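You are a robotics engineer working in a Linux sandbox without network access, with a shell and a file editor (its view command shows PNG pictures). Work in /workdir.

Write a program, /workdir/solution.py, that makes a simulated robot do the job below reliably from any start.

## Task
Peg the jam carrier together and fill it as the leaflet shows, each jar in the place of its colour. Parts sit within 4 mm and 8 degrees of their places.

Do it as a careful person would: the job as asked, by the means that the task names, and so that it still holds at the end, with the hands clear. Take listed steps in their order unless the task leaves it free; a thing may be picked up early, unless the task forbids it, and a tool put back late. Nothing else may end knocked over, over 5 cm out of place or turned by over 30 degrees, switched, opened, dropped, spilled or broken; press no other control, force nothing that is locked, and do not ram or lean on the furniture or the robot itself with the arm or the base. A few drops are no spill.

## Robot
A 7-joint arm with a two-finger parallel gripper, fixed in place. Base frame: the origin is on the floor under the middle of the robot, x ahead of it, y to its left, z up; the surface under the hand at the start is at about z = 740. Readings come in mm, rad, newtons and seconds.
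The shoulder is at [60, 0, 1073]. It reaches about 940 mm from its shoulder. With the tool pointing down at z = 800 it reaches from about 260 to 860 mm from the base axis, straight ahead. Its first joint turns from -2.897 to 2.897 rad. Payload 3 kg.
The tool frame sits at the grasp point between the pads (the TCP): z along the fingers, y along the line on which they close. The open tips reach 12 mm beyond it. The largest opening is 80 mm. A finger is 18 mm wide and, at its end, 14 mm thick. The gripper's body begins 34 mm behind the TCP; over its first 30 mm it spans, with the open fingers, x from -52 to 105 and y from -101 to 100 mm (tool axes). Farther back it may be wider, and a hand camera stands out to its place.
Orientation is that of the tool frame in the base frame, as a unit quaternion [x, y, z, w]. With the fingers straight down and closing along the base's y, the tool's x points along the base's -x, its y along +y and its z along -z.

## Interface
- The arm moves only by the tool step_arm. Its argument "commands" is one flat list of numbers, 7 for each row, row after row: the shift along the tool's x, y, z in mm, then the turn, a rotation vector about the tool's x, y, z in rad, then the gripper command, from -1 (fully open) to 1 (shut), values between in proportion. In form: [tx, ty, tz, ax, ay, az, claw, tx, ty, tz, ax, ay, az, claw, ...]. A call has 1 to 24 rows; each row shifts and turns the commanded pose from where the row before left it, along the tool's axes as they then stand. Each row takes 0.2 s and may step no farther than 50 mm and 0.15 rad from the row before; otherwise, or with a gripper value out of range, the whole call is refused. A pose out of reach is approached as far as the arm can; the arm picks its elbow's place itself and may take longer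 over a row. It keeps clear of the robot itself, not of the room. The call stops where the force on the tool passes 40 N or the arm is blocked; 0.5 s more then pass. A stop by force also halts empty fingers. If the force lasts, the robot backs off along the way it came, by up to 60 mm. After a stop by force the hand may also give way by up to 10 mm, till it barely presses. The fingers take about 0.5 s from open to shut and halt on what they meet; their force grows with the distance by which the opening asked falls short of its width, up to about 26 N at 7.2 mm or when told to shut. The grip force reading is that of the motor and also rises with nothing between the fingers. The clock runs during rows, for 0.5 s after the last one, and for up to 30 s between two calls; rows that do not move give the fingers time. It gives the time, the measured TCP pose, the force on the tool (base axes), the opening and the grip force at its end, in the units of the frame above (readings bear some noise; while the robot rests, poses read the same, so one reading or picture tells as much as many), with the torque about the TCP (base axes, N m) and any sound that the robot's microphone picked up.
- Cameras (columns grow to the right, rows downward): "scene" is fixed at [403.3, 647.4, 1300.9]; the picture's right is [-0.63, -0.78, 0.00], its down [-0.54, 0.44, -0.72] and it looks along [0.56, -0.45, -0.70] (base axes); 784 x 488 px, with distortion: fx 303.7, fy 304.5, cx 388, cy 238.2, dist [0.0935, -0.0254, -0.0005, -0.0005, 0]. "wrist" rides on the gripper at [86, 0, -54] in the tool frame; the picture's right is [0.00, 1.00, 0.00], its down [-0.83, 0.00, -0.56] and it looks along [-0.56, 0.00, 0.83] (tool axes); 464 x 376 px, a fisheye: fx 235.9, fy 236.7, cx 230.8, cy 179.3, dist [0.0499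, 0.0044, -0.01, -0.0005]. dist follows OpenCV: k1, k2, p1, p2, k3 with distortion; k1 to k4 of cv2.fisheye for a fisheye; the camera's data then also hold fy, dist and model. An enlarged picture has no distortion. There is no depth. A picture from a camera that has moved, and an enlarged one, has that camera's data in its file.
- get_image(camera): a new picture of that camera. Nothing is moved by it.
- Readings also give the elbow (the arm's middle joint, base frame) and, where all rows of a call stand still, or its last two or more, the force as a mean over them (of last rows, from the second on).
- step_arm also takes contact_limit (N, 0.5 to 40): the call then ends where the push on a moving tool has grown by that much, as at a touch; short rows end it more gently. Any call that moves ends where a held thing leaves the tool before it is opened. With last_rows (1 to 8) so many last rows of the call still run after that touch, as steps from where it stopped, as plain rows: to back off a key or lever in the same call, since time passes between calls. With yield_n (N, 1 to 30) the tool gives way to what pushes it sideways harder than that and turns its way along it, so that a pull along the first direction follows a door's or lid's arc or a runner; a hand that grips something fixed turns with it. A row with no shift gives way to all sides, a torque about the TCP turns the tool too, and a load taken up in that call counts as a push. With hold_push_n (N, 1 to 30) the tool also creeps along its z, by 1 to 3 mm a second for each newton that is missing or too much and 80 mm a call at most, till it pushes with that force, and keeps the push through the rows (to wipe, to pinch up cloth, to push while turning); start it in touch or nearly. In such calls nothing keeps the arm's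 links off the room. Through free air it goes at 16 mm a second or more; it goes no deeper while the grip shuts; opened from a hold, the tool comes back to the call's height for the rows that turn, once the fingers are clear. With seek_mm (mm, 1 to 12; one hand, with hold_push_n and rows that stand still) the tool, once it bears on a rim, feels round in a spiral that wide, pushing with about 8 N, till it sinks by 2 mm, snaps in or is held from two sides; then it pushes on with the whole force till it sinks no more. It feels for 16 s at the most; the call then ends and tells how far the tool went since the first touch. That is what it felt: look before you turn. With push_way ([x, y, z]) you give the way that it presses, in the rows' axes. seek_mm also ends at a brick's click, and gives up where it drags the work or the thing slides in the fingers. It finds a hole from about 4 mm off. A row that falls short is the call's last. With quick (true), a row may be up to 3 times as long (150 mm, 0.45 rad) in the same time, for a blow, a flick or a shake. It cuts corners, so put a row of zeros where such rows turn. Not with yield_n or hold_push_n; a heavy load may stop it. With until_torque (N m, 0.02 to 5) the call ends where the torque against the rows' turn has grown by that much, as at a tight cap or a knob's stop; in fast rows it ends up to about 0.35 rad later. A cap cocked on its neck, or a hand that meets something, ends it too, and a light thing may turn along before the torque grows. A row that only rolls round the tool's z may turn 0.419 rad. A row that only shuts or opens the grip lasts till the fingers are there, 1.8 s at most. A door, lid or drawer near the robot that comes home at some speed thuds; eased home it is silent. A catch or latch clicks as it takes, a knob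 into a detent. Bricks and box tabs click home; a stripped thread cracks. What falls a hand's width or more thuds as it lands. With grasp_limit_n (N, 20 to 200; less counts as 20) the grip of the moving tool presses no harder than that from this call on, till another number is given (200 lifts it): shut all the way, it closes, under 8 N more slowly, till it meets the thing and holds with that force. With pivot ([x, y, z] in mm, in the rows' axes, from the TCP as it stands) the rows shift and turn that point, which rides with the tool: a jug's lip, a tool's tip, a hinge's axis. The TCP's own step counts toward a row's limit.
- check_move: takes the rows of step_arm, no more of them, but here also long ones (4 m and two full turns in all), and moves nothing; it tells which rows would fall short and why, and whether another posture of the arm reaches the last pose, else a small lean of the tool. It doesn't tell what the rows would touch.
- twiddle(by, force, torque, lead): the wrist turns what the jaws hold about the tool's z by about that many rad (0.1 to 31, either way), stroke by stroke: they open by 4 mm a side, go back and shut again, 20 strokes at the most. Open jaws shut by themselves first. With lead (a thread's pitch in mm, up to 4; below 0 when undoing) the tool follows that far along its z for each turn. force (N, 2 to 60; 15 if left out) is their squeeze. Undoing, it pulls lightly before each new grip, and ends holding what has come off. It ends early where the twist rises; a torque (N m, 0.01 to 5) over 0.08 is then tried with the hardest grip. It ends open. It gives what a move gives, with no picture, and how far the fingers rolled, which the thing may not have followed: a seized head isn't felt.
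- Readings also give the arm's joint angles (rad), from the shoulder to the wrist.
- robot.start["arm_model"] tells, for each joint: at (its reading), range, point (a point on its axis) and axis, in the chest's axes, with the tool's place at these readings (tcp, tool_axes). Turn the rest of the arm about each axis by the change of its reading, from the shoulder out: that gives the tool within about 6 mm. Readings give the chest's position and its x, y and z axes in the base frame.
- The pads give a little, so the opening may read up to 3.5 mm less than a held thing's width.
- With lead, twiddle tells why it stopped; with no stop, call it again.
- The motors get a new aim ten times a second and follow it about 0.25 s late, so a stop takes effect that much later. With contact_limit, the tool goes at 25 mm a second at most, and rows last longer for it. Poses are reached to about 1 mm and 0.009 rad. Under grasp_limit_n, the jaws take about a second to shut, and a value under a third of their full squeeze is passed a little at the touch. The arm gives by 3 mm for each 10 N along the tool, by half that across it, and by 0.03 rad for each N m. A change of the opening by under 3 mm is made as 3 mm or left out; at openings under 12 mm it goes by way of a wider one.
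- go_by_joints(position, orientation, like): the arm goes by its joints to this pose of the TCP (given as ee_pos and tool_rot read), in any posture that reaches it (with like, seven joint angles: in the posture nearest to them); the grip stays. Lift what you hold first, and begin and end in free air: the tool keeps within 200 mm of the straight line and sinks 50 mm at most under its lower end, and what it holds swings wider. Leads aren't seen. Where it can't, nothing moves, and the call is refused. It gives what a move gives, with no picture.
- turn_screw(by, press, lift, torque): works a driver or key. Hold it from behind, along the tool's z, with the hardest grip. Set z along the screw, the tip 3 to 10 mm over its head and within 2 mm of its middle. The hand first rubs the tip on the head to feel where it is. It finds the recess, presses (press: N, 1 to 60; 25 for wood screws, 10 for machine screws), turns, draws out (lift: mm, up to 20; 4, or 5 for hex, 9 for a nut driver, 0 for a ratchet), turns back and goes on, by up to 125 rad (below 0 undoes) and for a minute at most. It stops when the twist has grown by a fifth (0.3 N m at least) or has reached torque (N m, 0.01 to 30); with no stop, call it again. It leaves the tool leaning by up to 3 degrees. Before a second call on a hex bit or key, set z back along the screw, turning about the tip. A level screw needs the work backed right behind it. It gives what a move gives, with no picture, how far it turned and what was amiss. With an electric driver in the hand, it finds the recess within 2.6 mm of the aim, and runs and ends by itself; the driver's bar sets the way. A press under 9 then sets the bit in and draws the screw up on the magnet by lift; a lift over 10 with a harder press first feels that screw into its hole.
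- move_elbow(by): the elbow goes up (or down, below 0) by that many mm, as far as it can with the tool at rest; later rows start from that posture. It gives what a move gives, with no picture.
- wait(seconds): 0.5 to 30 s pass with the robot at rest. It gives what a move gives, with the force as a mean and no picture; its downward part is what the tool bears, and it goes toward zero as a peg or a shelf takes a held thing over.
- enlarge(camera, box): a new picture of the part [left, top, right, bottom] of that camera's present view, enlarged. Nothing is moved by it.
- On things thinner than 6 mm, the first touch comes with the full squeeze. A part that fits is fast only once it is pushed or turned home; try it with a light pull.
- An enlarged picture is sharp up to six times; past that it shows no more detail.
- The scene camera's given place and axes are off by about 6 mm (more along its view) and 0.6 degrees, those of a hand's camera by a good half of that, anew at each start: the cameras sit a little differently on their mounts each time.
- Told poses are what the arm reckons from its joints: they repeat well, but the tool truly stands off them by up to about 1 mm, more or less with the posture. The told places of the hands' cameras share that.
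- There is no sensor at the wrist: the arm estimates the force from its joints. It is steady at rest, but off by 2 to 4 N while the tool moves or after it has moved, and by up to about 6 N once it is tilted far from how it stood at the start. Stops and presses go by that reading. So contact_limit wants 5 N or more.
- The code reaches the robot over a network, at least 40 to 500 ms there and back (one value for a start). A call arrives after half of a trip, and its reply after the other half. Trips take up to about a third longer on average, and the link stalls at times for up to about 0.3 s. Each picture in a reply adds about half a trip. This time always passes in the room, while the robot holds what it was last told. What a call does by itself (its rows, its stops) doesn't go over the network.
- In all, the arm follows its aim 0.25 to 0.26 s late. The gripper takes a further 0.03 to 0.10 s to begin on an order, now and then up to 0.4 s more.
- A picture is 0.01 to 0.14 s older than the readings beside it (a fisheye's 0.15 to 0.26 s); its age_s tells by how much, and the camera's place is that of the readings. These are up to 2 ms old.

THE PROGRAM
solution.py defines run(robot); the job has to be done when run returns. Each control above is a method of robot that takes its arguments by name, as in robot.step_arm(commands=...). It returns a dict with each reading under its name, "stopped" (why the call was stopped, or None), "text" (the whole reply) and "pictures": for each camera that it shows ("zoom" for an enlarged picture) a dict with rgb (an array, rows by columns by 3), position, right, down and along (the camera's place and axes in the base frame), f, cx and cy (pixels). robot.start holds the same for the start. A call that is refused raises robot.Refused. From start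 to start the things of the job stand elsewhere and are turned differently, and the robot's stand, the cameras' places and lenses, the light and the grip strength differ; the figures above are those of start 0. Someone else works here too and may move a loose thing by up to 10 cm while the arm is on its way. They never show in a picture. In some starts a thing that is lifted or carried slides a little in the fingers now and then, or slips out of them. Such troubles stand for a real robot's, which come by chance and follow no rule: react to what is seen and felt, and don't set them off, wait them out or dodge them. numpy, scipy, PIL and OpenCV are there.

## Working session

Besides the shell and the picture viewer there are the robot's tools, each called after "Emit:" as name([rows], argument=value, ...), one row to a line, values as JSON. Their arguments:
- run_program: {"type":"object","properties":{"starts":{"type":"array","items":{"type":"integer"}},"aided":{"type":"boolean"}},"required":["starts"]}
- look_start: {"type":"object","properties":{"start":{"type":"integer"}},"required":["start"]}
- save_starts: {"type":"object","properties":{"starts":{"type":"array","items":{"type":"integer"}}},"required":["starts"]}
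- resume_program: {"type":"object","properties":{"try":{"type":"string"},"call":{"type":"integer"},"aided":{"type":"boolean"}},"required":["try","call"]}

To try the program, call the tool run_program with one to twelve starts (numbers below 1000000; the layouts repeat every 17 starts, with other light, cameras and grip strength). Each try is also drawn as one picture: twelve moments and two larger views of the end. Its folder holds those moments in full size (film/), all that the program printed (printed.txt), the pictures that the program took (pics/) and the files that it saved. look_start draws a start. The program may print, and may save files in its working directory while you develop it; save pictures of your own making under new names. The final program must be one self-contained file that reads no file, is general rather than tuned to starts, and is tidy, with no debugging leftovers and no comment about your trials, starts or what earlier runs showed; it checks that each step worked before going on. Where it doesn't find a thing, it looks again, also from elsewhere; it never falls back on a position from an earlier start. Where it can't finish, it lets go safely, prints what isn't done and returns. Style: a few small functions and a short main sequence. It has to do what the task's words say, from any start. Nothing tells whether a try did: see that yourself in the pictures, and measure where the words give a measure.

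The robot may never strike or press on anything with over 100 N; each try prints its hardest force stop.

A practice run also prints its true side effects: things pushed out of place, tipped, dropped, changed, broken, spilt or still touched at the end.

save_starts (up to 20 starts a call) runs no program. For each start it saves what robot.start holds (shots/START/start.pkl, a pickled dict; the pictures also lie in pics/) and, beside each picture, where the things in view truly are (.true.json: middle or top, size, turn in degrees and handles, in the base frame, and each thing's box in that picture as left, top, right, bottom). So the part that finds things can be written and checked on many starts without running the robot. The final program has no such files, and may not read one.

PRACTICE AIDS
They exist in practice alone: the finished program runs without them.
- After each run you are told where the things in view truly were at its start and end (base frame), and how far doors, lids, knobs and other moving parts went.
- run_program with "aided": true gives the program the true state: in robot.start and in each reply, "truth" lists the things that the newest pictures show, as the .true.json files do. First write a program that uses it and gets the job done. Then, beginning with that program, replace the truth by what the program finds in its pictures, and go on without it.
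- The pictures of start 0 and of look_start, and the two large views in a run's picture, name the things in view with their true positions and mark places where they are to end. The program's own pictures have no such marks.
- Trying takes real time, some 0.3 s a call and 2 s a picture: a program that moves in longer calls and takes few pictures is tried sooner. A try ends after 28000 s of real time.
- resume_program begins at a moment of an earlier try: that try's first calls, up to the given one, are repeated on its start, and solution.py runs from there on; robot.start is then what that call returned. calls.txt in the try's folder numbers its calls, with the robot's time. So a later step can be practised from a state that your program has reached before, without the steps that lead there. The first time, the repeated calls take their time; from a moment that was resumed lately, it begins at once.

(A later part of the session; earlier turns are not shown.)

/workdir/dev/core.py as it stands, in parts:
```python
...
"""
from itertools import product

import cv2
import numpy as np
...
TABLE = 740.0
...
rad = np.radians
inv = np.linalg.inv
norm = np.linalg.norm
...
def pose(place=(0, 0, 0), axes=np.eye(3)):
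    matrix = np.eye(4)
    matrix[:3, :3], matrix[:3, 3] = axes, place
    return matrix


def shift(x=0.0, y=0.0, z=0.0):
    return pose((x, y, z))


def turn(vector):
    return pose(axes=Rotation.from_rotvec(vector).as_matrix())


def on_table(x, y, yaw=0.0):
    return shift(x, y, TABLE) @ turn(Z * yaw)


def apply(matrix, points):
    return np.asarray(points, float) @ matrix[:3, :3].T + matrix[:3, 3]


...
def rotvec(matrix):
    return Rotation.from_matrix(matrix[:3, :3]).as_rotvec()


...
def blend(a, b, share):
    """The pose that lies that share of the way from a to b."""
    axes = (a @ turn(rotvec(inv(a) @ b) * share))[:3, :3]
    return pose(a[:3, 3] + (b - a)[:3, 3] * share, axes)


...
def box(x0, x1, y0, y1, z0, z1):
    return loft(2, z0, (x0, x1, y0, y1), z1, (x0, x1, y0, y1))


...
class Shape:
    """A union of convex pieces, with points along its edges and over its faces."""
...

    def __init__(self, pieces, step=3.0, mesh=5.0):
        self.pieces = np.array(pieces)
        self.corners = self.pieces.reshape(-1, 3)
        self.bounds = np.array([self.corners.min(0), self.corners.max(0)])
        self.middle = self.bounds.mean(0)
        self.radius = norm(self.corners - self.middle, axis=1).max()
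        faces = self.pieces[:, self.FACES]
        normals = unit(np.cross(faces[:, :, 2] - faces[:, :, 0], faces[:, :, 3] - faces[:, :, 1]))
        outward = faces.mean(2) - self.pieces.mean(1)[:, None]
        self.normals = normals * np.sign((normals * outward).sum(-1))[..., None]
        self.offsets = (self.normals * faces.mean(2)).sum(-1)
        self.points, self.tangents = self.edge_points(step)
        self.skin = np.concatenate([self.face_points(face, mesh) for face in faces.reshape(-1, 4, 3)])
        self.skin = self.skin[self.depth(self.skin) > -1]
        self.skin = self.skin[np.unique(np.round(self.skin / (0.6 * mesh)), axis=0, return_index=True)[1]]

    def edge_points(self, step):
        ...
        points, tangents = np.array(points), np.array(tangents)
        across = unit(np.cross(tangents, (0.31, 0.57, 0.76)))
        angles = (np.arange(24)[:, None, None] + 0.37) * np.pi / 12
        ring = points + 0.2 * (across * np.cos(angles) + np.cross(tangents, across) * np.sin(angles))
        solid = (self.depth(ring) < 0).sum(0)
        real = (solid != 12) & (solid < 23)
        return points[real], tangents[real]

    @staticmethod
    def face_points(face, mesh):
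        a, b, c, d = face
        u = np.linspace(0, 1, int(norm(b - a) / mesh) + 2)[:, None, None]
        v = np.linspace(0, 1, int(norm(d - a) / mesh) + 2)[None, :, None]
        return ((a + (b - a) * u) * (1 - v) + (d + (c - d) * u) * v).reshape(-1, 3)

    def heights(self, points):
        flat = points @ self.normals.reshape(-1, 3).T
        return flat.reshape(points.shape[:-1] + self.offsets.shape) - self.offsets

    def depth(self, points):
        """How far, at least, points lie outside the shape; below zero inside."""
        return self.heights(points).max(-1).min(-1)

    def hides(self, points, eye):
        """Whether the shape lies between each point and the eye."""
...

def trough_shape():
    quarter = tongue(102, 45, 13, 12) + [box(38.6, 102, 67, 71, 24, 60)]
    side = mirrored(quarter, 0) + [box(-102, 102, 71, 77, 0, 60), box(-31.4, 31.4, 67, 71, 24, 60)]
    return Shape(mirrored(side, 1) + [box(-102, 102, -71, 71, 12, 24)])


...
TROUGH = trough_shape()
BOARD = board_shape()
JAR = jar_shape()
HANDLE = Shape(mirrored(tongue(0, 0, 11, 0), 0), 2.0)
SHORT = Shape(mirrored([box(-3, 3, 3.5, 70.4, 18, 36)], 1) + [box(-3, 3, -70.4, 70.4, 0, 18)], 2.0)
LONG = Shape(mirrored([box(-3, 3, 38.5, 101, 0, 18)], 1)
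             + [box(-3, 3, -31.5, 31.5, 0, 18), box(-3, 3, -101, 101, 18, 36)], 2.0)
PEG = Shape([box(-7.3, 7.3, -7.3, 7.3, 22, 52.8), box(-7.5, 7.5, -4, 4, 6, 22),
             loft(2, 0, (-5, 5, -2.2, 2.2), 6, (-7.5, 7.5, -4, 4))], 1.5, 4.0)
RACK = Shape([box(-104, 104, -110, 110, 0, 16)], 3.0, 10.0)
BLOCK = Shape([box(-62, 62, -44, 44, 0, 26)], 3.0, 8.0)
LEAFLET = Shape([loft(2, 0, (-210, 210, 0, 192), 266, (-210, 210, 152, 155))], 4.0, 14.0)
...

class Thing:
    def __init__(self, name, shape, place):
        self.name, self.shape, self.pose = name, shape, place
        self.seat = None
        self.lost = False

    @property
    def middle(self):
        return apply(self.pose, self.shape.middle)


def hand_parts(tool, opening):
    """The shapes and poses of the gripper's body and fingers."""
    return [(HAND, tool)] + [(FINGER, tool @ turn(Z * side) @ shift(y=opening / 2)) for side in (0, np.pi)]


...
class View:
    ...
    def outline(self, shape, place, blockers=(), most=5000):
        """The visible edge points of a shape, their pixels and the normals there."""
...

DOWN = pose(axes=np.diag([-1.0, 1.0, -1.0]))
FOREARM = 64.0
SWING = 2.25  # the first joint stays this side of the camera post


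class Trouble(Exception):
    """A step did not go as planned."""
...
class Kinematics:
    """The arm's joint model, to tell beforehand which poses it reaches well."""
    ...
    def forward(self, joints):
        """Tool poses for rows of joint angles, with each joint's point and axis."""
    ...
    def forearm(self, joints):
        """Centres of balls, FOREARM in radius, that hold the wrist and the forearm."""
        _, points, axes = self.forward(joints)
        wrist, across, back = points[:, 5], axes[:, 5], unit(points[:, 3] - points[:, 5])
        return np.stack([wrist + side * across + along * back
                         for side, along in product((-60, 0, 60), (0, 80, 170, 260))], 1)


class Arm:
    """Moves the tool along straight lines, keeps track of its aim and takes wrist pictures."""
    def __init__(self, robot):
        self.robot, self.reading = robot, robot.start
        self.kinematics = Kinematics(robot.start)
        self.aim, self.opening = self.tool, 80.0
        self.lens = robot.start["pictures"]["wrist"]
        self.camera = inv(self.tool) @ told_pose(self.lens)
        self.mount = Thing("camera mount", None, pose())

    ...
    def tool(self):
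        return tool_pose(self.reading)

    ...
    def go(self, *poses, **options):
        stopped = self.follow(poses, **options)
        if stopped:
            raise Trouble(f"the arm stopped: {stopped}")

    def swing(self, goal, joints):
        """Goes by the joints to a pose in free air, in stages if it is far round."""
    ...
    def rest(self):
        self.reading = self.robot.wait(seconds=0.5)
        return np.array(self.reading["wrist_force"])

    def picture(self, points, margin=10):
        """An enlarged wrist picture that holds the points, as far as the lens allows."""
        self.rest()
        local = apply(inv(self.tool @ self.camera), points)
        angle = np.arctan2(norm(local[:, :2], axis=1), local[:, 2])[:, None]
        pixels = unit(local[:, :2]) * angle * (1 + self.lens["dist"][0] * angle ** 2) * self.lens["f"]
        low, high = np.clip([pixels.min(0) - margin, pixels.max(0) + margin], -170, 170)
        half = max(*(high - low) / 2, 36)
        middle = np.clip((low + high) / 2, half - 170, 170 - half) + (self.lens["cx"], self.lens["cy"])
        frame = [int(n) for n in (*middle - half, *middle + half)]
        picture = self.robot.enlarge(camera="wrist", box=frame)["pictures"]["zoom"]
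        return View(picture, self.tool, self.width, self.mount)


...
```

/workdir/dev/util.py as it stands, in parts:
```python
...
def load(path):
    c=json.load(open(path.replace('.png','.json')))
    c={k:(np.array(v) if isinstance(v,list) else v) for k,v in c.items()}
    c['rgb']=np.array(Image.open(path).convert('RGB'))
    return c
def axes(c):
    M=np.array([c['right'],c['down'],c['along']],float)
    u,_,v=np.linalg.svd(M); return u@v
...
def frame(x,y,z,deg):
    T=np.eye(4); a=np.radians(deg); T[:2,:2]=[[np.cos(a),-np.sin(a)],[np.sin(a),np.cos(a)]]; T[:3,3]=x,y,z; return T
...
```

View /tmp/a.jpg

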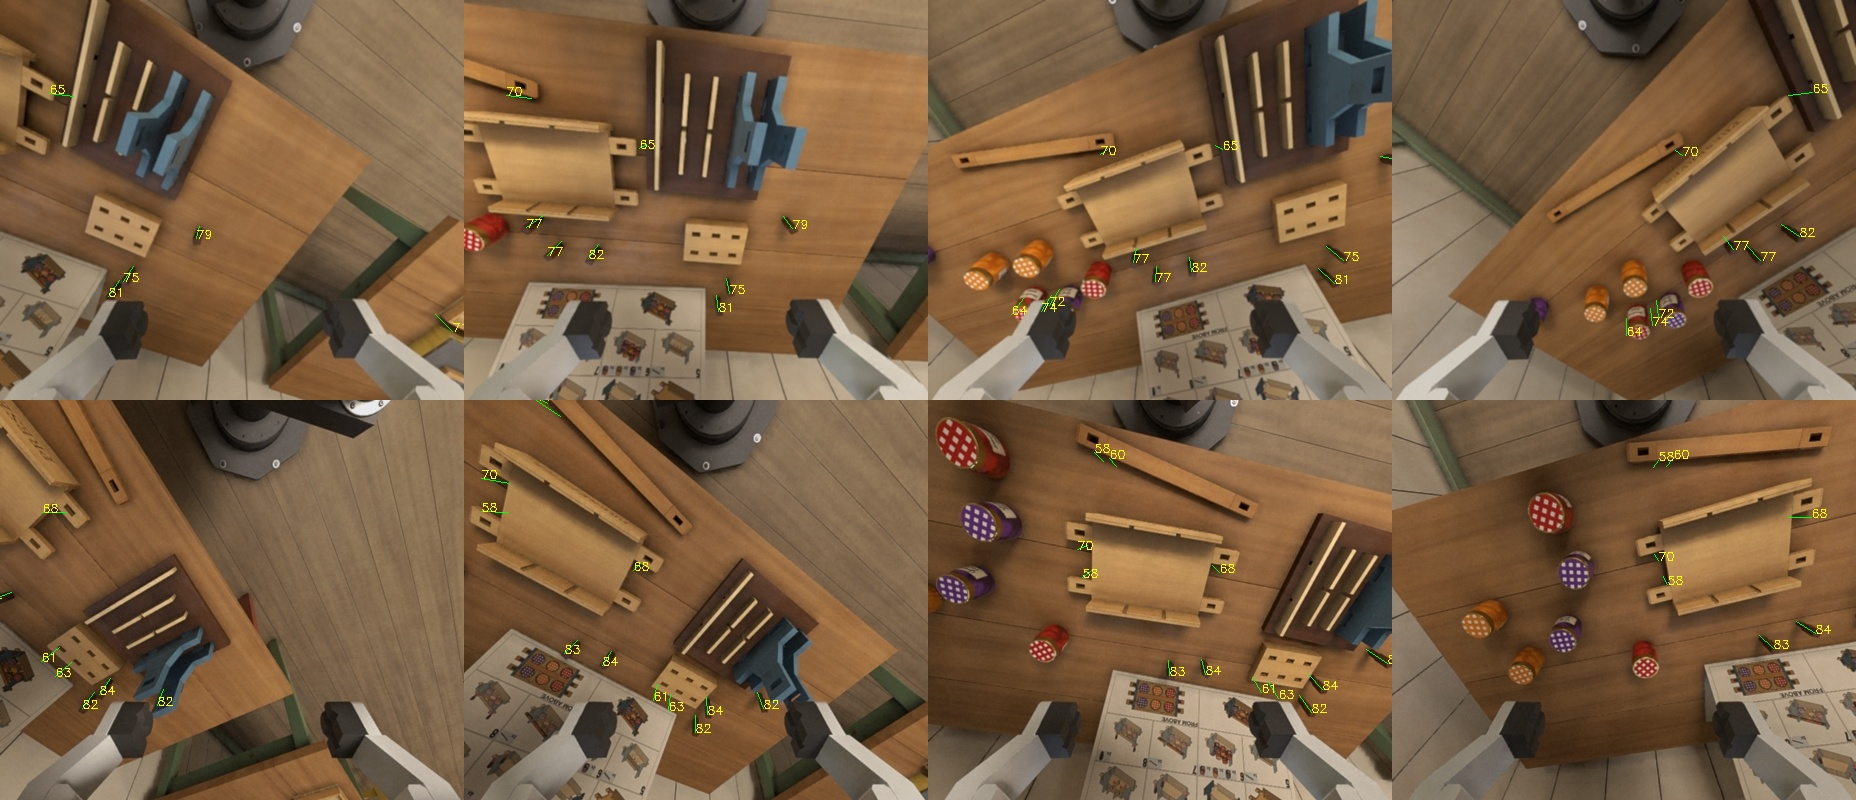

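```bash
cd /workdir/dev; mkdir -p old; cp p*.py dbg.py core.py old/; python - <<'E'
s=open('p1_geom.py').read()
s=s.replace("""    def __init__(self, pieces, step=3.0, mesh=5.0):
""","""    def __init__(self, pieces, step=3.0, mesh=5.0, samples=None):
""")
s=s.replace("""        self.points, self.tangents = self.edge_points(step)
        self.skin = np.concatenate([self.face_points(face, mesh) for face in faces.reshape(-1, 4, 3)])
        self.skin = self.skin[self.depth(self.skin) > -1]
        self.skin = self.skin[np.unique(np.round(self.skin / (0.6 * mesh)), axis=0, return_index=True)[1]]
""","""        self.points, self.tangents, self.skin = samples or (*self.edge_points(step), self.face_points(mesh))
""")
s=s.replace("""    @staticmethod
    def face_points(face, mesh):
        a, b, c, d = face
        u = np.linspace(0, 1, int(norm(b - a) / mesh) + 2)[:, None, None]
        v = np.linspace(0, 1, int(norm(d - a) / mesh) + 2)[None, :, None]
        return ((a + (b - a) * u) * (1 - v) + (d + (c - d) * u) * v).reshape(-1, 3)
""","""    def face_points(self, mesh):
        points = []
        for a, b, c, d in self.pieces[:, self.FACES].reshape(-1, 4, 3):
            u = np.linspace(0, 1, int(norm(b - a) / mesh) + 2)[:, None, None]
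            v = np.linspace(0, 1, int(norm(d - a) / mesh) + 2)[None, :, None]
            points += list(((a + (b - a) * u) * (1 - v) + (d + (c - d) * u) * v).reshape(-1, 3))
        points = np.array(points)[self.depth(np.array(points)) > -1]
        return points[np.unique(np.round(points / (0.6 * mesh)), axis=0, return_index=True)[1]]
""")
s=s.replace("""def trough_shape():""","""def joined(members):
    \"\"\"One shape made of several (shape, pose) pairs.\"\"\"
    pieces, *samples = map(np.concatenate, zip(*[
        (apply(place, shape.pieces), apply(place, shape.points), shape.tangents @ place[:3, :3].T,
         apply(place, shape.skin)) for shape, place in members]))
    return Shape(pieces, samples=samples)


def trough_shape():""")
a=s.index("class Thing:"); b=s.index("def hand_parts")
s=s[:a]+s[b:]
s=s.replace("""def apply(matrix""","""def spins(count):
    return [turn(Z * 2 * np.pi * k / count) for k in range(count)]


def apply(matrix""")
s=s.replace("""def on_table(""","""DOWN = pose(axes=np.diag([-1.0, 1.0, -1.0]))
QUARTER = turn(Z * np.pi / 2)


def on_table(""")
s+='''

# ---------------------------------------------------------------- parts and the leaflet's steps

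def pinch(x, z, lean=0, flip=0):
    """A grip that closes along y, the hand leaning toward +x; unflipped, its camera is toward -x."""
    return shift(x, 0, z) @ turn(Y * rad(lean)) @ DOWN @ turn(Z * np.pi * flip)


def edge_pinch(half, z, lean, flip=0):
    """A leaning pinch whose fingers end just short of the far face of a part so thick."""
    return pinch(9 * np.cos(rad(lean)) + 11 * np.sin(rad(lean)) - half + 1.3, z, lean, flip)


def tipped(shape, axis):
    """How a shape lies on the table after a quarter turn about one of its level axes."""
    over = turn(axis * np.pi / 2)
    corners = apply(over, shape.corners)
    return shift(*-apply(over, shape.middle)[:2], -corners[:, 2].min()) @ over


class Kind:
    """What a sort of thing looks like and how it is handled.

    Turns leave it looking the same; rests are its ways to lie on the table; grips are pairs of a tool
    pose and a cost; the route is the poses, relative to its seat, through which it goes in.
    """

    def __init__(self, name, shape, width=0.0, turns=2, tips=(), grips=(), route=()):
        self.name, self.shape, self.width, self.gape = name, shape, width, width + 13
        self.turns, self.rests = spins(turns), [pose()] + [tipped(shape, axis) for axis in tips]
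        self.grips, self.route = grips, [*route, pose()]


FLIPS = (0, 1)
TROUGHS = Kind("trough", TROUGH, 10, grips=[(shift(y=72) @ pinch(0, 42, 0, flip), 0) for flip in FLIPS])
BOARDS = Kind("end board", BOARD, 42, tips=[Y], grips=[(pinch(0, 151), 0), (edge_pinch(6, 148, 45), 4)],
              route=[shift(48, 0, 176), shift(48, 0, 0.4), shift(30, 0, 0.4)])
PEGS = Kind("peg", PEG, 14.6, tips=[X, Y],
            grips=[(spin @ edge_pinch(7.3, 44, lean, flip), lean / 40 + 0.4 * (1 - flip))
                   for spin, lean, flip in product(spins(4)[:2], (0, 20, 30, 45, 60), FLIPS)],
            route=[shift(14, 0, 90), shift(1.5, 0, 25), shift(z=13)])
SHORTS = Kind("short divider", SHORT, 6, grips=[(QUARTER @ pinch(53, 29, 0, flip), flip / 2) for flip in FLIPS],
              route=[shift(z=150), shift(z=39), shift(z=27)])
LONGS = Kind("long divider", LONG, 6, grips=[(QUARTER @ pinch(22, 29), 0)],
             route=[shift(z=150) @ turn(Z * 0.5), shift(z=41) @ turn(Z * 0.4), shift(z=40), shift(z=14)])
JARS = Kind("jar", JAR, 54, turns=24, tips=[Y],
            grips=[(pinch(0, 57, lean), abs(lean) / 15) for lean in (0, 15, -15, 30, -30, 45)],
            route=[shift(z=150), shift(z=40)])
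HANDLES = Kind("handle", HANDLE, 22,
               grips=[(pinch(x, 13.5 + lean / 12, lean, flip), lean / 30)
                      for x, lean, flip in product((133, 70, 0), (0, 15), FLIPS)],
               route=[shift(272, 0, 45), shift(264), shift(246), shift(48), shift(30)])
RACKS, BLOCKS, LEAFLETS = Kind("rack", RACK), Kind("peg block", BLOCK), Kind("leaflet", LEAFLET)
LOOSE = (PEGS, JARS, HANDLES)
RACKED = [(kind, shift(x, 0, 5)) for kind, x in
          ((BOARDS, -83.5), (BOARDS, -41.5), (SHORTS, 2), (SHORTS, 42), (LONGS, 82))]

# Each step is a kind of part, its colour, and the ways in which it may sit in the trough's frame.
ENDS = spins(2)
STEPS = ([(BOARDS, "", [end @ shift(108)]) for end in ENDS]
         + [(PEGS, "", [end @ shift(122.5, y, 2)]) for end in ENDS for y in (-45, 45)]
         + [(SHORTS, "", [shift(x, 0, 24) @ end for end in ENDS]) for x in (-35, 35)]
         + [(LONGS, "", [shift(z=24) @ QUARTER @ end for end in ENDS])]
         + [(JARS, colour, [shift(x, y, 24) @ spin for spin in JARS.turns])
            for colour, x in (("red", -70), ("purple", 70), ("orange", 0)) for y in (35, -35)]
         + [(HANDLES, "", [end @ shift(z=132.3) for end in ENDS])]
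         + [(PEGS, "", [end @ shift(122.5, 0, 122)]) for end in ENDS])
FINISHED = joined([(TROUGH, pose())] + [(kind.shape, seats[0]) for kind, _, seats in STEPS])
FOOTING = Shape([box(-164, 164, -79, 79, 0, 60)], 50.0, 50.0)
ELBOW_ROOM = Shape([*FOOTING.pieces, box(-265, 265, -64, 64, 46, 90), box(-180, 180, -148, 148, 64, 200)], 50.0, 50.0)


class Thing:
    def __init__(self, kind, place, shape=None):
        self.kind, self.pose, self.shape = kind, place, shape or kind.shape
        self.colour, self.lost = "", False

    @property
    def middle(self):
        return apply(self.pose, self.shape.middle)
'''
open('p1_geom.py','w').write(s)

s=open('p3_arm.py').read()
s=s.replace("DOWN = pose(axes=np.diag([-1.0, 1.0, -1.0]))\n","")
s=s.replace("""self.mount = Thing("camera mount", None, pose())""","self.mount = SimpleNamespace(pose=pose())")
s=s.replace('''    def picture(self, points, margin=10):
        """An enlarged wrist picture that holds the points, as far as the lens allows."""
        self.rest()
        local = apply(inv(self.tool @ self.camera), points)
''','''    def picture(self, points=None, margin=10):
        """An enlarged wrist picture that holds the points, as far as the lens allows, or the widest one."""
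        self.rest()
        local = np.array([X, Y, -X, -Y]) if points is None else apply(inv(self.tool @ self.camera), points)
''')
open('p3_arm.py','w').write(s)
s=open('p1_geom.py').read().replace("from itertools import product\n","from itertools import product\nfrom types import SimpleNamespace\n"); open('p1_geom.py','w').write(s)
E
cat > p4_cell.py <<'E'


# ---------------------------------------------------------------- moving among the things

def gaps(shape, places, things, far=30.0):
    """For each pose of the shape and each thing: the distance between them, up to far."""
    result, backs = np.full((len(places), len(things)), far), inv(places)
    middles, low, high = places[:, :3, :3] @ shape.middle + places[:, :3, 3], *shape.bounds
    for j, thing in enumerate(things):
        points = apply(thing.pose, thing.shape.skin)
        apart = np.maximum(points.min(0) - middles, middles - points.max(0)).max(1)
        for i in np.flatnonzero(apart < shape.radius + far):
            local = apply(backs[i], points)
            near = local[((local > low - far) & (local < high + far)).all(1)]
            if len(near):
                result[i, j] = min(far, shape.depth(near).min())
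        inside = thing.shape.depth(apply(inv(thing.pose), middles)) < 0
        result[inside, j] = -far
    return result


def above_table(shape, places):
    return (places[:, 2, :3] @ shape.corners.T).min(1) + places[:, 2, 3] - TABLE


class Cell:
    """The arm together with what is known of the things on the table."""

    def __init__(self, robot):
        self.arm = Arm(robot)
        self.things, self.facing, self.sweeps = [], None, 0
        self.carrier = self.site = self.outline = None
        self.held = self.grip = None

    def all(self, kind):
        return [thing for thing in self.things if thing.kind is kind]

    def others(self, *leave_out):
        return [thing for thing in self.things if thing not in leave_out and not thing.lost]

    def blockers(self, *leave_out):
        if self.held:
            self.held.pose = self.arm.tool @ inv(self.grip)
        return [(thing.shape, thing.pose) for thing in self.others(*leave_out)]

    def on_known_table(self, shape, places):
        """Whether the shape, at each pose, lies within the outline of all that stood on the table."""
        corners = np.array([apply(place, shape.corners)[:, :2] for place in places])
        return (corners @ self.outline[:, :2].T + self.outline[:, 2] < 0).all((1, 2))

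    def room(self, tools, joints, opening, things, far=30.0):
        """For each tool pose: how far the arm stays from each thing and, last, from the table."""
        parts = [(shape, tools @ place) for shape, place in hand_parts(pose(), opening)]
        result = np.min([np.column_stack([gaps(*part, things, far), above_table(*part)]) for part in parts], 0)
        balls = self.arm.kinematics.forearm(joints)
        for j, thing in enumerate(things):
            if balls[..., 2].min() < apply(thing.pose, thing.shape.corners)[:, 2].max() + FOREARM + far:
                reach = KDTree(apply(thing.pose, thing.shape.skin)).query(balls, distance_upper_bound=100)[0]
                result[:, j] = np.minimum(result[:, j], reach.min(1) - FOREARM)
        result[:, -1] = np.minimum(result[:, -1], balls[..., 2].min(1) - FOREARM - TABLE - 10)
        return result

    def is_clear(self, joints, margin):
        """Whether the arm and its load pass through rows of joint angles, well over the table."""
        tools, things = self.arm.kinematics.forward(joints)[0], self.others(self.held)
        if self.held:
            places = tools @ inv(self.grip)
            if min(above_table(self.held.shape, places).min() - 55,
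                   gaps(self.held.shape, places, things).min(initial=30)) < margin:
                return False
        room = self.room(tools, joints, self.arm.width, things)
        return min(room.min(), room[:, -1].min() - 55) > margin

    def travel(self, goal):
        """Goes up, across at the lowest clear height and down to a pose in free air."""
        arm, solve = self.arm, self.arm.kinematics.solve
        levels = min(arm.aim[2, 3], goal[2, 3]) + np.arange(0, 400, 20)
        starts, ends = ([shift(z=max(0, level - tool[2, 3])) @ tool for level in levels] for tool in (arm.aim, goal))
        (firsts, _), (lasts, strain) = solve(starts, arm.joints), solve(ends, solve([goal])[0][0])
        for start, end, first, last in zip(*(np.array(a)[strain < np.inf] for a in (starts, ends, firsts, lasts))):
            sweep = abs(last - first) @ (700, 600, 400, 450, 250, 300, 200)
            if self.is_clear(np.linspace(first, last, int(sweep / 30) + 2), min(22, 4 + sweep / 10)):
                if start[2, 3] > arm.aim[2, 3]:
                    arm.go(start)
                arm.swing(end, last)
                if end[2, 3] > goal[2, 3]:
                    arm.go(goal)
                return
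        raise Trouble("there is no clear way")

    def look_at(self, point, distance, headings=np.arange(12) * np.pi / 6, slants=(34, 20, 48), subject=None):
        """Brings the camera to face a point from a clear pose that is easy to reach."""
        arm = self.arm
        cameras = np.array([shift(*point) @ turn(Z * way) @ turn(Y * -rad(slant)) @ DOWN @ QUARTER
                            @ shift(z=-distance) for way, slant in product(headings, slants)])
        tools = cameras @ inv(arm.camera)
        joints, costs = arm.kinematics.solve(tools)
        costs += 0.4 * (np.arange(len(tools)) % len(slants)) + 0.15 * norm(joints - arm.joints, axis=1)
        costs[self.room(tools, joints, arm.width, self.others(self.held)).min(1) < 22] = np.inf
        if subject:
            points = apply(subject.pose, subject.shape.corners)
            for thing, k in product(self.others(self.held, subject), np.flatnonzero(costs < np.inf)):
                back = inv(thing.pose)
                costs[k] += 4 * thing.shape.hides(apply(back, points), apply(back, cameras[k, :3, 3])).mean()
        if costs.min() == np.inf:
            raise Trouble("there is no place to look from")
        self.travel(tools[costs.argmin()])
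E
cat > p6_plan.py <<'E'


# ---------------------------------------------------------------- choosing grips and places

HOVER = 60.0


def lifting(place):
    return [shift(z=height) @ place for height in (HOVER, 25, 0)]


def entering(kind, seat):
    """The poses of a part on its route to a seat, and those that the hand takes as it leaves."""
    path = [blend(a, b, share) for a, b in zip(kind.route, kind.route[1:])
            for share in np.linspace(0, 1, int(norm((a - b)[:3, 3]) / 28) + 1, endpoint=False)]
    return [seat @ way for way in path] + lifting(seat)


def rate(cell, kind, paths, things, movable=(), wanted=None):
    """For each of the kind's grips: the cost of the best path, that path's number, and the things in its way."""
    paths, options = np.array(paths), []
    free = np.array([thing in movable for thing in things] + [False])
    margins = np.array([0.5 if thing.kind is TROUGHS else 5 for thing in things] + [0.8])
    is_apart = [thing.kind not in (TROUGHS, RACKS) or kind is not PEGS for thing in things]
    for number, (grip, _) in enumerate(kind.grips):
        best = (np.inf, 0, [])
        if wanted is None or wanted[number] < np.inf:
            joints, strain = cell.arm.kinematics.solve(paths.reshape(-1, 4, 4) @ grip)
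            joints, strain = joints.reshape(len(paths), -1, 7), strain.reshape(len(paths), -1).max(1)
            for k in np.argsort(strain):
                if strain[k] < best[0]:
                    spare = cell.room(paths[k] @ grip, joints[k], kind.gape, things, 20.0).min(0) - margins
                    if (spare[~free] > 0).all():
                        in_way = [thing for thing, room in zip(things, spare) if room <= 0]
                        tight = 1 - np.clip(spare[:-1], 0, 15).min(initial=15) / 15
                        best = min(best, (strain[k] + 1.5 * tight ** 2 + 3 * len(in_way), k, in_way), key=first)
        options.append(best)
    return options
E
```

```text
(no output)
```

```bash
cd /workdir/dev; sed -i 's/box(-180, 180, -148, 148, 64, 200)\], 50.0, 50.0)/box(-180, 180, -148, 148, 64, 200)], 50.0, 10.0)/' p1_geom.py
cat > p6_plan.py <<'E'


# ---------------------------------------------------------------- choosing grips and places

HOVER = 60.0
Option = namedtuple("Option", "cost place in_way")
Plan = namedtuple("Plan", "cost start grip end in_way")


def lifting(place):
    return [shift(z=height) @ place for height in (HOVER, 25, 0)]


def entering(kind, seat):
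    """The poses of a part on its route to a seat, and those that the hand takes as it leaves."""
    path = [blend(a, b, share) for a, b in zip(kind.route, kind.route[1:])
            for share in np.linspace(0, 1, int(norm((a - b)[:3, 3]) / 28) + 1, endpoint=False)]
    return [seat @ way for way in path] + lifting(seat)


def rate(cell, kind, paths, things, movable=()):
    """For each of the kind's grips, the best path: its cost, where it ends and the things in the hand's way."""
    paths, options = np.array(paths), []
    fixed = np.array([thing not in movable for thing in things] + [True])
    margins = np.array([0.5 if thing.kind is TROUGHS else 5 for thing in things] + [0.8])
    tools = np.array([paths @ grip for grip, _ in kind.grips])
    joints, strains = cell.arm.kinematics.solve(tools.reshape(-1, 4, 4))
    joints, strains = joints.reshape(tools.shape[:3] + (7,)), strains.reshape(tools.shape[:3]).max(2)
    for ways, postures, strain in zip(tools, joints, strains):
        best = Option(np.inf, None, [])
        for k in np.argsort(strain):
            if strain[k] < best.cost:
                spare = cell.room(ways[k], postures[k], kind.gape, things, 20.0).min(0) - margins
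                in_way = [thing for thing, room in zip(things, spare) if room <= 0]
                cost = strain[k] + 1.5 * (1 - np.clip(spare[:-1], 0, 15).min(initial=15) / 15) ** 2 + 3 * len(in_way)
                if (spare[fixed] > 0).all() and cost < best.cost:
                    best = Option(cost, paths[k, -1], in_way)
        options.append(best)
    return options


def rate_lifting(cell, kind, place, things, movable=()):
    return rate(cell, kind, [lifting(place @ spin) for spin in kind.turns], things, movable)


def cheapest(kind, takes, puts):
    """The best plan to take a part and to put it somewhere in one and the same grip."""
    return min((Plan(cost + take.cost + put.cost, take.place, grip, put.place, take.in_way + put.in_way)
                for (grip, cost), take, put in zip(kind.grips, takes, puts)), key=lambda plan: plan.cost)
E
sed -i 's/^from itertools import product/from collections import namedtuple\nfrom itertools import product/' p1_geom.py
cat > build.sh <<'E'
cd /workdir/dev; cat p[1-8]_*.py > clean.py; cat clean.py dbg.py > core.py
E
cat > dbg.py <<'E'


# ---- DEV ONLY
import pickle, time, os, sys, traceback
np.set_printoptions(precision=1, suppress=True, linewidth=200)
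_n=[0]
def draw(view, items, tag=''):
    im=cv2.resize(view.rgb,None,fx=1.5,fy=1.5,interpolation=cv2.INTER_CUBIC)
    for (shape,place),col in zip(items,[(0,255,0),(0,255,255),(255,0,255)]*9):
        for q in view.outline(shape,place,[i for i in items if i[1] is not place],1500)[1]:
            cv2.circle(im,(int((q[0]*1.5+.25)*4),int((q[1]*1.5+.25)*4)),3,col,-1,cv2.LINE_AA,2)
    cv2.putText(im,f'{_n[0]} {tag}',(4,18),0,.6,(255,255,255),2)
    cv2.imwrite(f'dbg_{_n[0]:03d}.jpg',im[...,::-1]); _n[0]+=1
    return _n[0]-1
def rel(a,b):
    d=inv(a)@b; return np.r_[d[:3,3],np.degrees(rotvec(d))]
def truth_things(start):
    out=[]
    for t in start['truth']:
        n=t['name']; x,y,_=t['centre']; P=shift(x,y,t['foot_top_z'][0])@turn(Z*rad(t['yaw']))
        if n=='long divider': P=P@turn(Z*-np.pi/2); out.append(Thing(RACKS,shift(z=-5)@P@shift(x=-82)))
        out.append(Thing({'carrier trough':TROUGHS,'end board':BOARDS,'short divider':SHORTS,'long divider':LONGS,'handle bar':HANDLES,'peg':PEGS}.get(n,JARS),P))
    return out
class Fake:
    def __init__(s,i): s.start=pickle.load(open(f'/workdir/shots/{i}/start.pkl','rb'))
E
sh build.sh; cat > t12.py <<'E'
from core import *
cell=Cell(Fake(0)); print(cell.arm.kinematics.shoulder,[np.round(Kinematics(Fake(i).start).shoulder) for i in range(1,17,3)])
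for r in (440,500,560,620,680):
  for d in (-45,-20,0,20,45):
    P=on_table(60,0,.7)@shift(r-45)@turn(Z*(rad(d)-np.pi/2)); members=[(TROUGH,pose())]; out=[]; t0=time.time()
    for kind,col,seats in STEPS:
        c=Thing(TROUGHS,P,joined(members))
        o=rate(cell,kind,[entering(kind,P@s) for s in seats],[c]); costs=[a.cost+g[1] for a,g in zip(o,kind.grips)]
        out.append('%.1f/%d'%(min(costs),np.argmin(costs))); members.append((kind.shape,seats[0]))
    print(r,d,*out,round(time.time()-t0))
E
timeout 560 python t12.py
```

```text
[  60.    -0.1 1072.9] [array([  60.,    0., 1073.]), array([  60.,    0., 1073.]), array([  60.,    0., 1073.]), array([  60.,    0., 1073.]), array([  60.,   -0., 1073.]), array([  60.,    0., 1073.])]
440 -45 4.8/1 0.0/0 inf/0 2.1/3 2.1/2 2.1/3 0.9/0 0.9/0 1.4/0 1.4/0 1.4/0 1.2/0 2.0/0 0.2/0 0.3/0 0.3/0 1.6/1 1.5/0 15
440 -20 0.1/0 0.0/0 2.0/3 1.8/3 2.1/2 2.1/2 1.1/0 0.9/0 1.5/0 1.3/0 1.5/0 1.1/0 1.8/0 0.2/0 0.4/0 0.3/0 1.3/1 1.5/0 16
440 0 0.0/0 0.0/0 1.8/3 1.7/3 2.1/2 2.2/2 1.2/0 0.9/0 1.4/0 1.1/0 1.6/0 1.0/0 1.6/0 0.2/0 0.4/0 0.3/0 1.1/1 1.5/1 16
440 20 0.0/0 0.1/0 1.7/3 1.7/3 2.2/2 2.4/2 1.5/1 0.9/0 1.4/0 1.1/0 1.8/0 1.0/0 1.5/0 0.2/0 0.4/0 0.3/1 1.1/1 1.3/1 16
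440 45 0.0/0 0.7/0 1.7/3 1.7/3 2.5/2 inf/0 inf/0 0.9/0 1.4/0 1.2/0 2.0/0 1.0/0 1.4/0 0.2/0 0.3/0 0.3/1 1.1/1 1.6/1 15
500 -45 4.4/1 0.0/0 2.3/3 1.9/3 2.1/2 2.1/2 0.9/0 0.9/0 1.4/0 1.4/0 1.4/0 1.0/0 1.5/0 0.2/0 0.2/0 0.5/0 1.2/1 1.5/0 15
500 -20 0.0/0 0.0/0 1.8/3 1.8/3 2.1/2 2.1/2 0.9/0 0.9/0 1.4/0 1.3/0 1.4/0 1.0/0 1.5/0 0.2/0 0.2/0 0.3/0 1.1/1 1.5/0 14
500 0 0.0/0 0.0/0 1.7/3 1.7/3 2.1/2 2.1/2 0.9/0 0.9/0 1.4/0 1.1/0 1.4/0 1.0/0 1.4/0 0.2/0 0.2/0 0.3/0 1.1/1 1.4/1 15
500 20 0.0/0 0.0/0 1.7/3 1.7/3 2.2/2 2.2/2 1.2/0 0.9/0 1.4/0 1.0/0 1.5/0 1.0/0 1.4/0 0.2/0 0.2/0 0.3/1 1.1/1 1.1/1 16
500 45 0.0/0 0.2/0 1.7/3 1.7/3 2.3/2 2.7/2 inf/0 0.9/0 1.4/0 1.0/0 1.5/0 1.0/0 1.4/0 0.2/0 0.2/0 0.4/1 1.1/1 1.2/1 15
560 -45 4.2/1 0.0/0 1.9/3 1.8/3 2.1/2 2.1/2 0.9/0 0.9/0 1.4/0 1.4/0 1.4/0 1.0/0 1.4/0 0.2/0 0.2/0 0.5/1 1.1/1 1.5/0 16
560 -20 0.0/0 0.0/0 1.8/3 1.8/3 2.1/2 2.1/2 0.9/0 0.9/0 1.4/0 1.3/0 1.4/0 1.0/0 1.4/0 0.2/0 0.2/0 0.3/0 1.1/1 1.5/0 17
560 0 0.0/0 0.0/0 1.7/3 1.7/3 2.1/2 2.1/2 0.9/0 0.9/0 1.4/0 1.1/0 1.4/0 1.0/0 1.4/0 0.2/0 0.2/0 0.3/0 1.1/1 1.3/1 18
560 20 0.0/0 0.0/0 1.7/3 1.7/3 2.2/2 2.2/2 1.2/0 0.9/0 1.4/0 1.0/0 1.4/0 1.0/0 1.4/0 0.2/0 0.2/0 0.3/1 1.1/1 1.1/1 17
560 45 0.0/0 0.0/0 1.7/3 1.7/3 2.2/2 2.3/2 inf/0 0.9/0 1.4/0 1.0/0 1.4/0 1.0/0 1.4/0 0.2/0 0.2/0 0.5/0 1.1/1 1.1/1 15
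620 -45 4.2/1 0.0/0 1.9/3 1.8/3 2.1/2 2.1/2 0.9/0 0.9/0 1.4/0 1.4/0 1.4/0 1.0/0 1.4/0 0.2/0 0.2/0 0.3/1 1.1/1 1.5/0 17
620 -20 0.1/0 0.0/0 1.8/3 1.7/3 2.1/2 2.1/2 0.9/0 0.9/0 1.4/0 1.3/0 1.4/0 1.0/0 1.4/0 0.2/0 0.2/0 0.3/1 1.1/1 1.5/0 18
620 0 0.0/0 0.0/0 1.7/3 1.7/3 2.1/2 2.1/2 0.9/0 0.9/0 1.4/0 1.1/0 1.4/0 1.0/0 1.4/0 0.2/0 0.2/0 0.3/0 1.1/1 1.3/1 16
620 20 0.0/0 0.0/0 1.7/3 1.7/3 2.1/2 2.2/2 1.2/0 0.9/0 1.4/0 1.0/0 1.4/0 1.0/0 1.4/0 0.2/0 0.2/0 0.3/0 1.1/1 1.1/1 16
620 45 0.0/0 0.0/0 1.7/3 1.7/3 2.2/2 2.3/2 inf/0 0.9/0 1.4/0 1.0/0 1.4/0 1.0/0 1.4/0 0.2/0 0.2/0 0.3/0 1.1/1 1.1/1 18
680 -45 4.2/1 0.0/0 1.8/3 1.8/3 inf/0 2.1/2 0.9/0 0.9/0 1.4/0 1.4/0 1.4/0 1.0/0 1.4/0 0.2/0 0.2/0 0.3/1 1.1/1 1.5/0 17
680 -20 0.1/0 0.0/0 1.8/3 1.7/3 2.1/2 2.1/2 0.9/0 0.9/0 1.4/0 1.3/0 1.4/0 1.0/0 1.4/0 0.2/0 0.2/0 0.3/1 1.1/1 1.5/0 16
680 0 0.0/0 0.0/0 1.7/3 1.7/3 2.1/2 2.1/2 0.9/0 0.9/0 1.4/0 1.1/0 1.4/0 1.0/0 1.4/0 0.2/0 0.2/0 0.3/0 1.1/1 1.3/1 19
680 20 0.0/0 0.0/0 1.7/3 1.7/3 2.1/2 2.2/2 1.2/0 0.9/0 1.4/0 1.0/0 1.4/0 1.0/0 1.4/0 0.2/0 0.2/0 0.3/0 1.1/1 1.1/1 17
680 45 0.0/0 0.0/0 1.7/3 inf/0 1.9/3 2.2/2 inf/0 0.9/0 1.4/0 1.0/0 1.4/0 1.0/0 1.4/0 0.2/0 0.2/0 0.3/0 1.1/1 1.1/1 16
```

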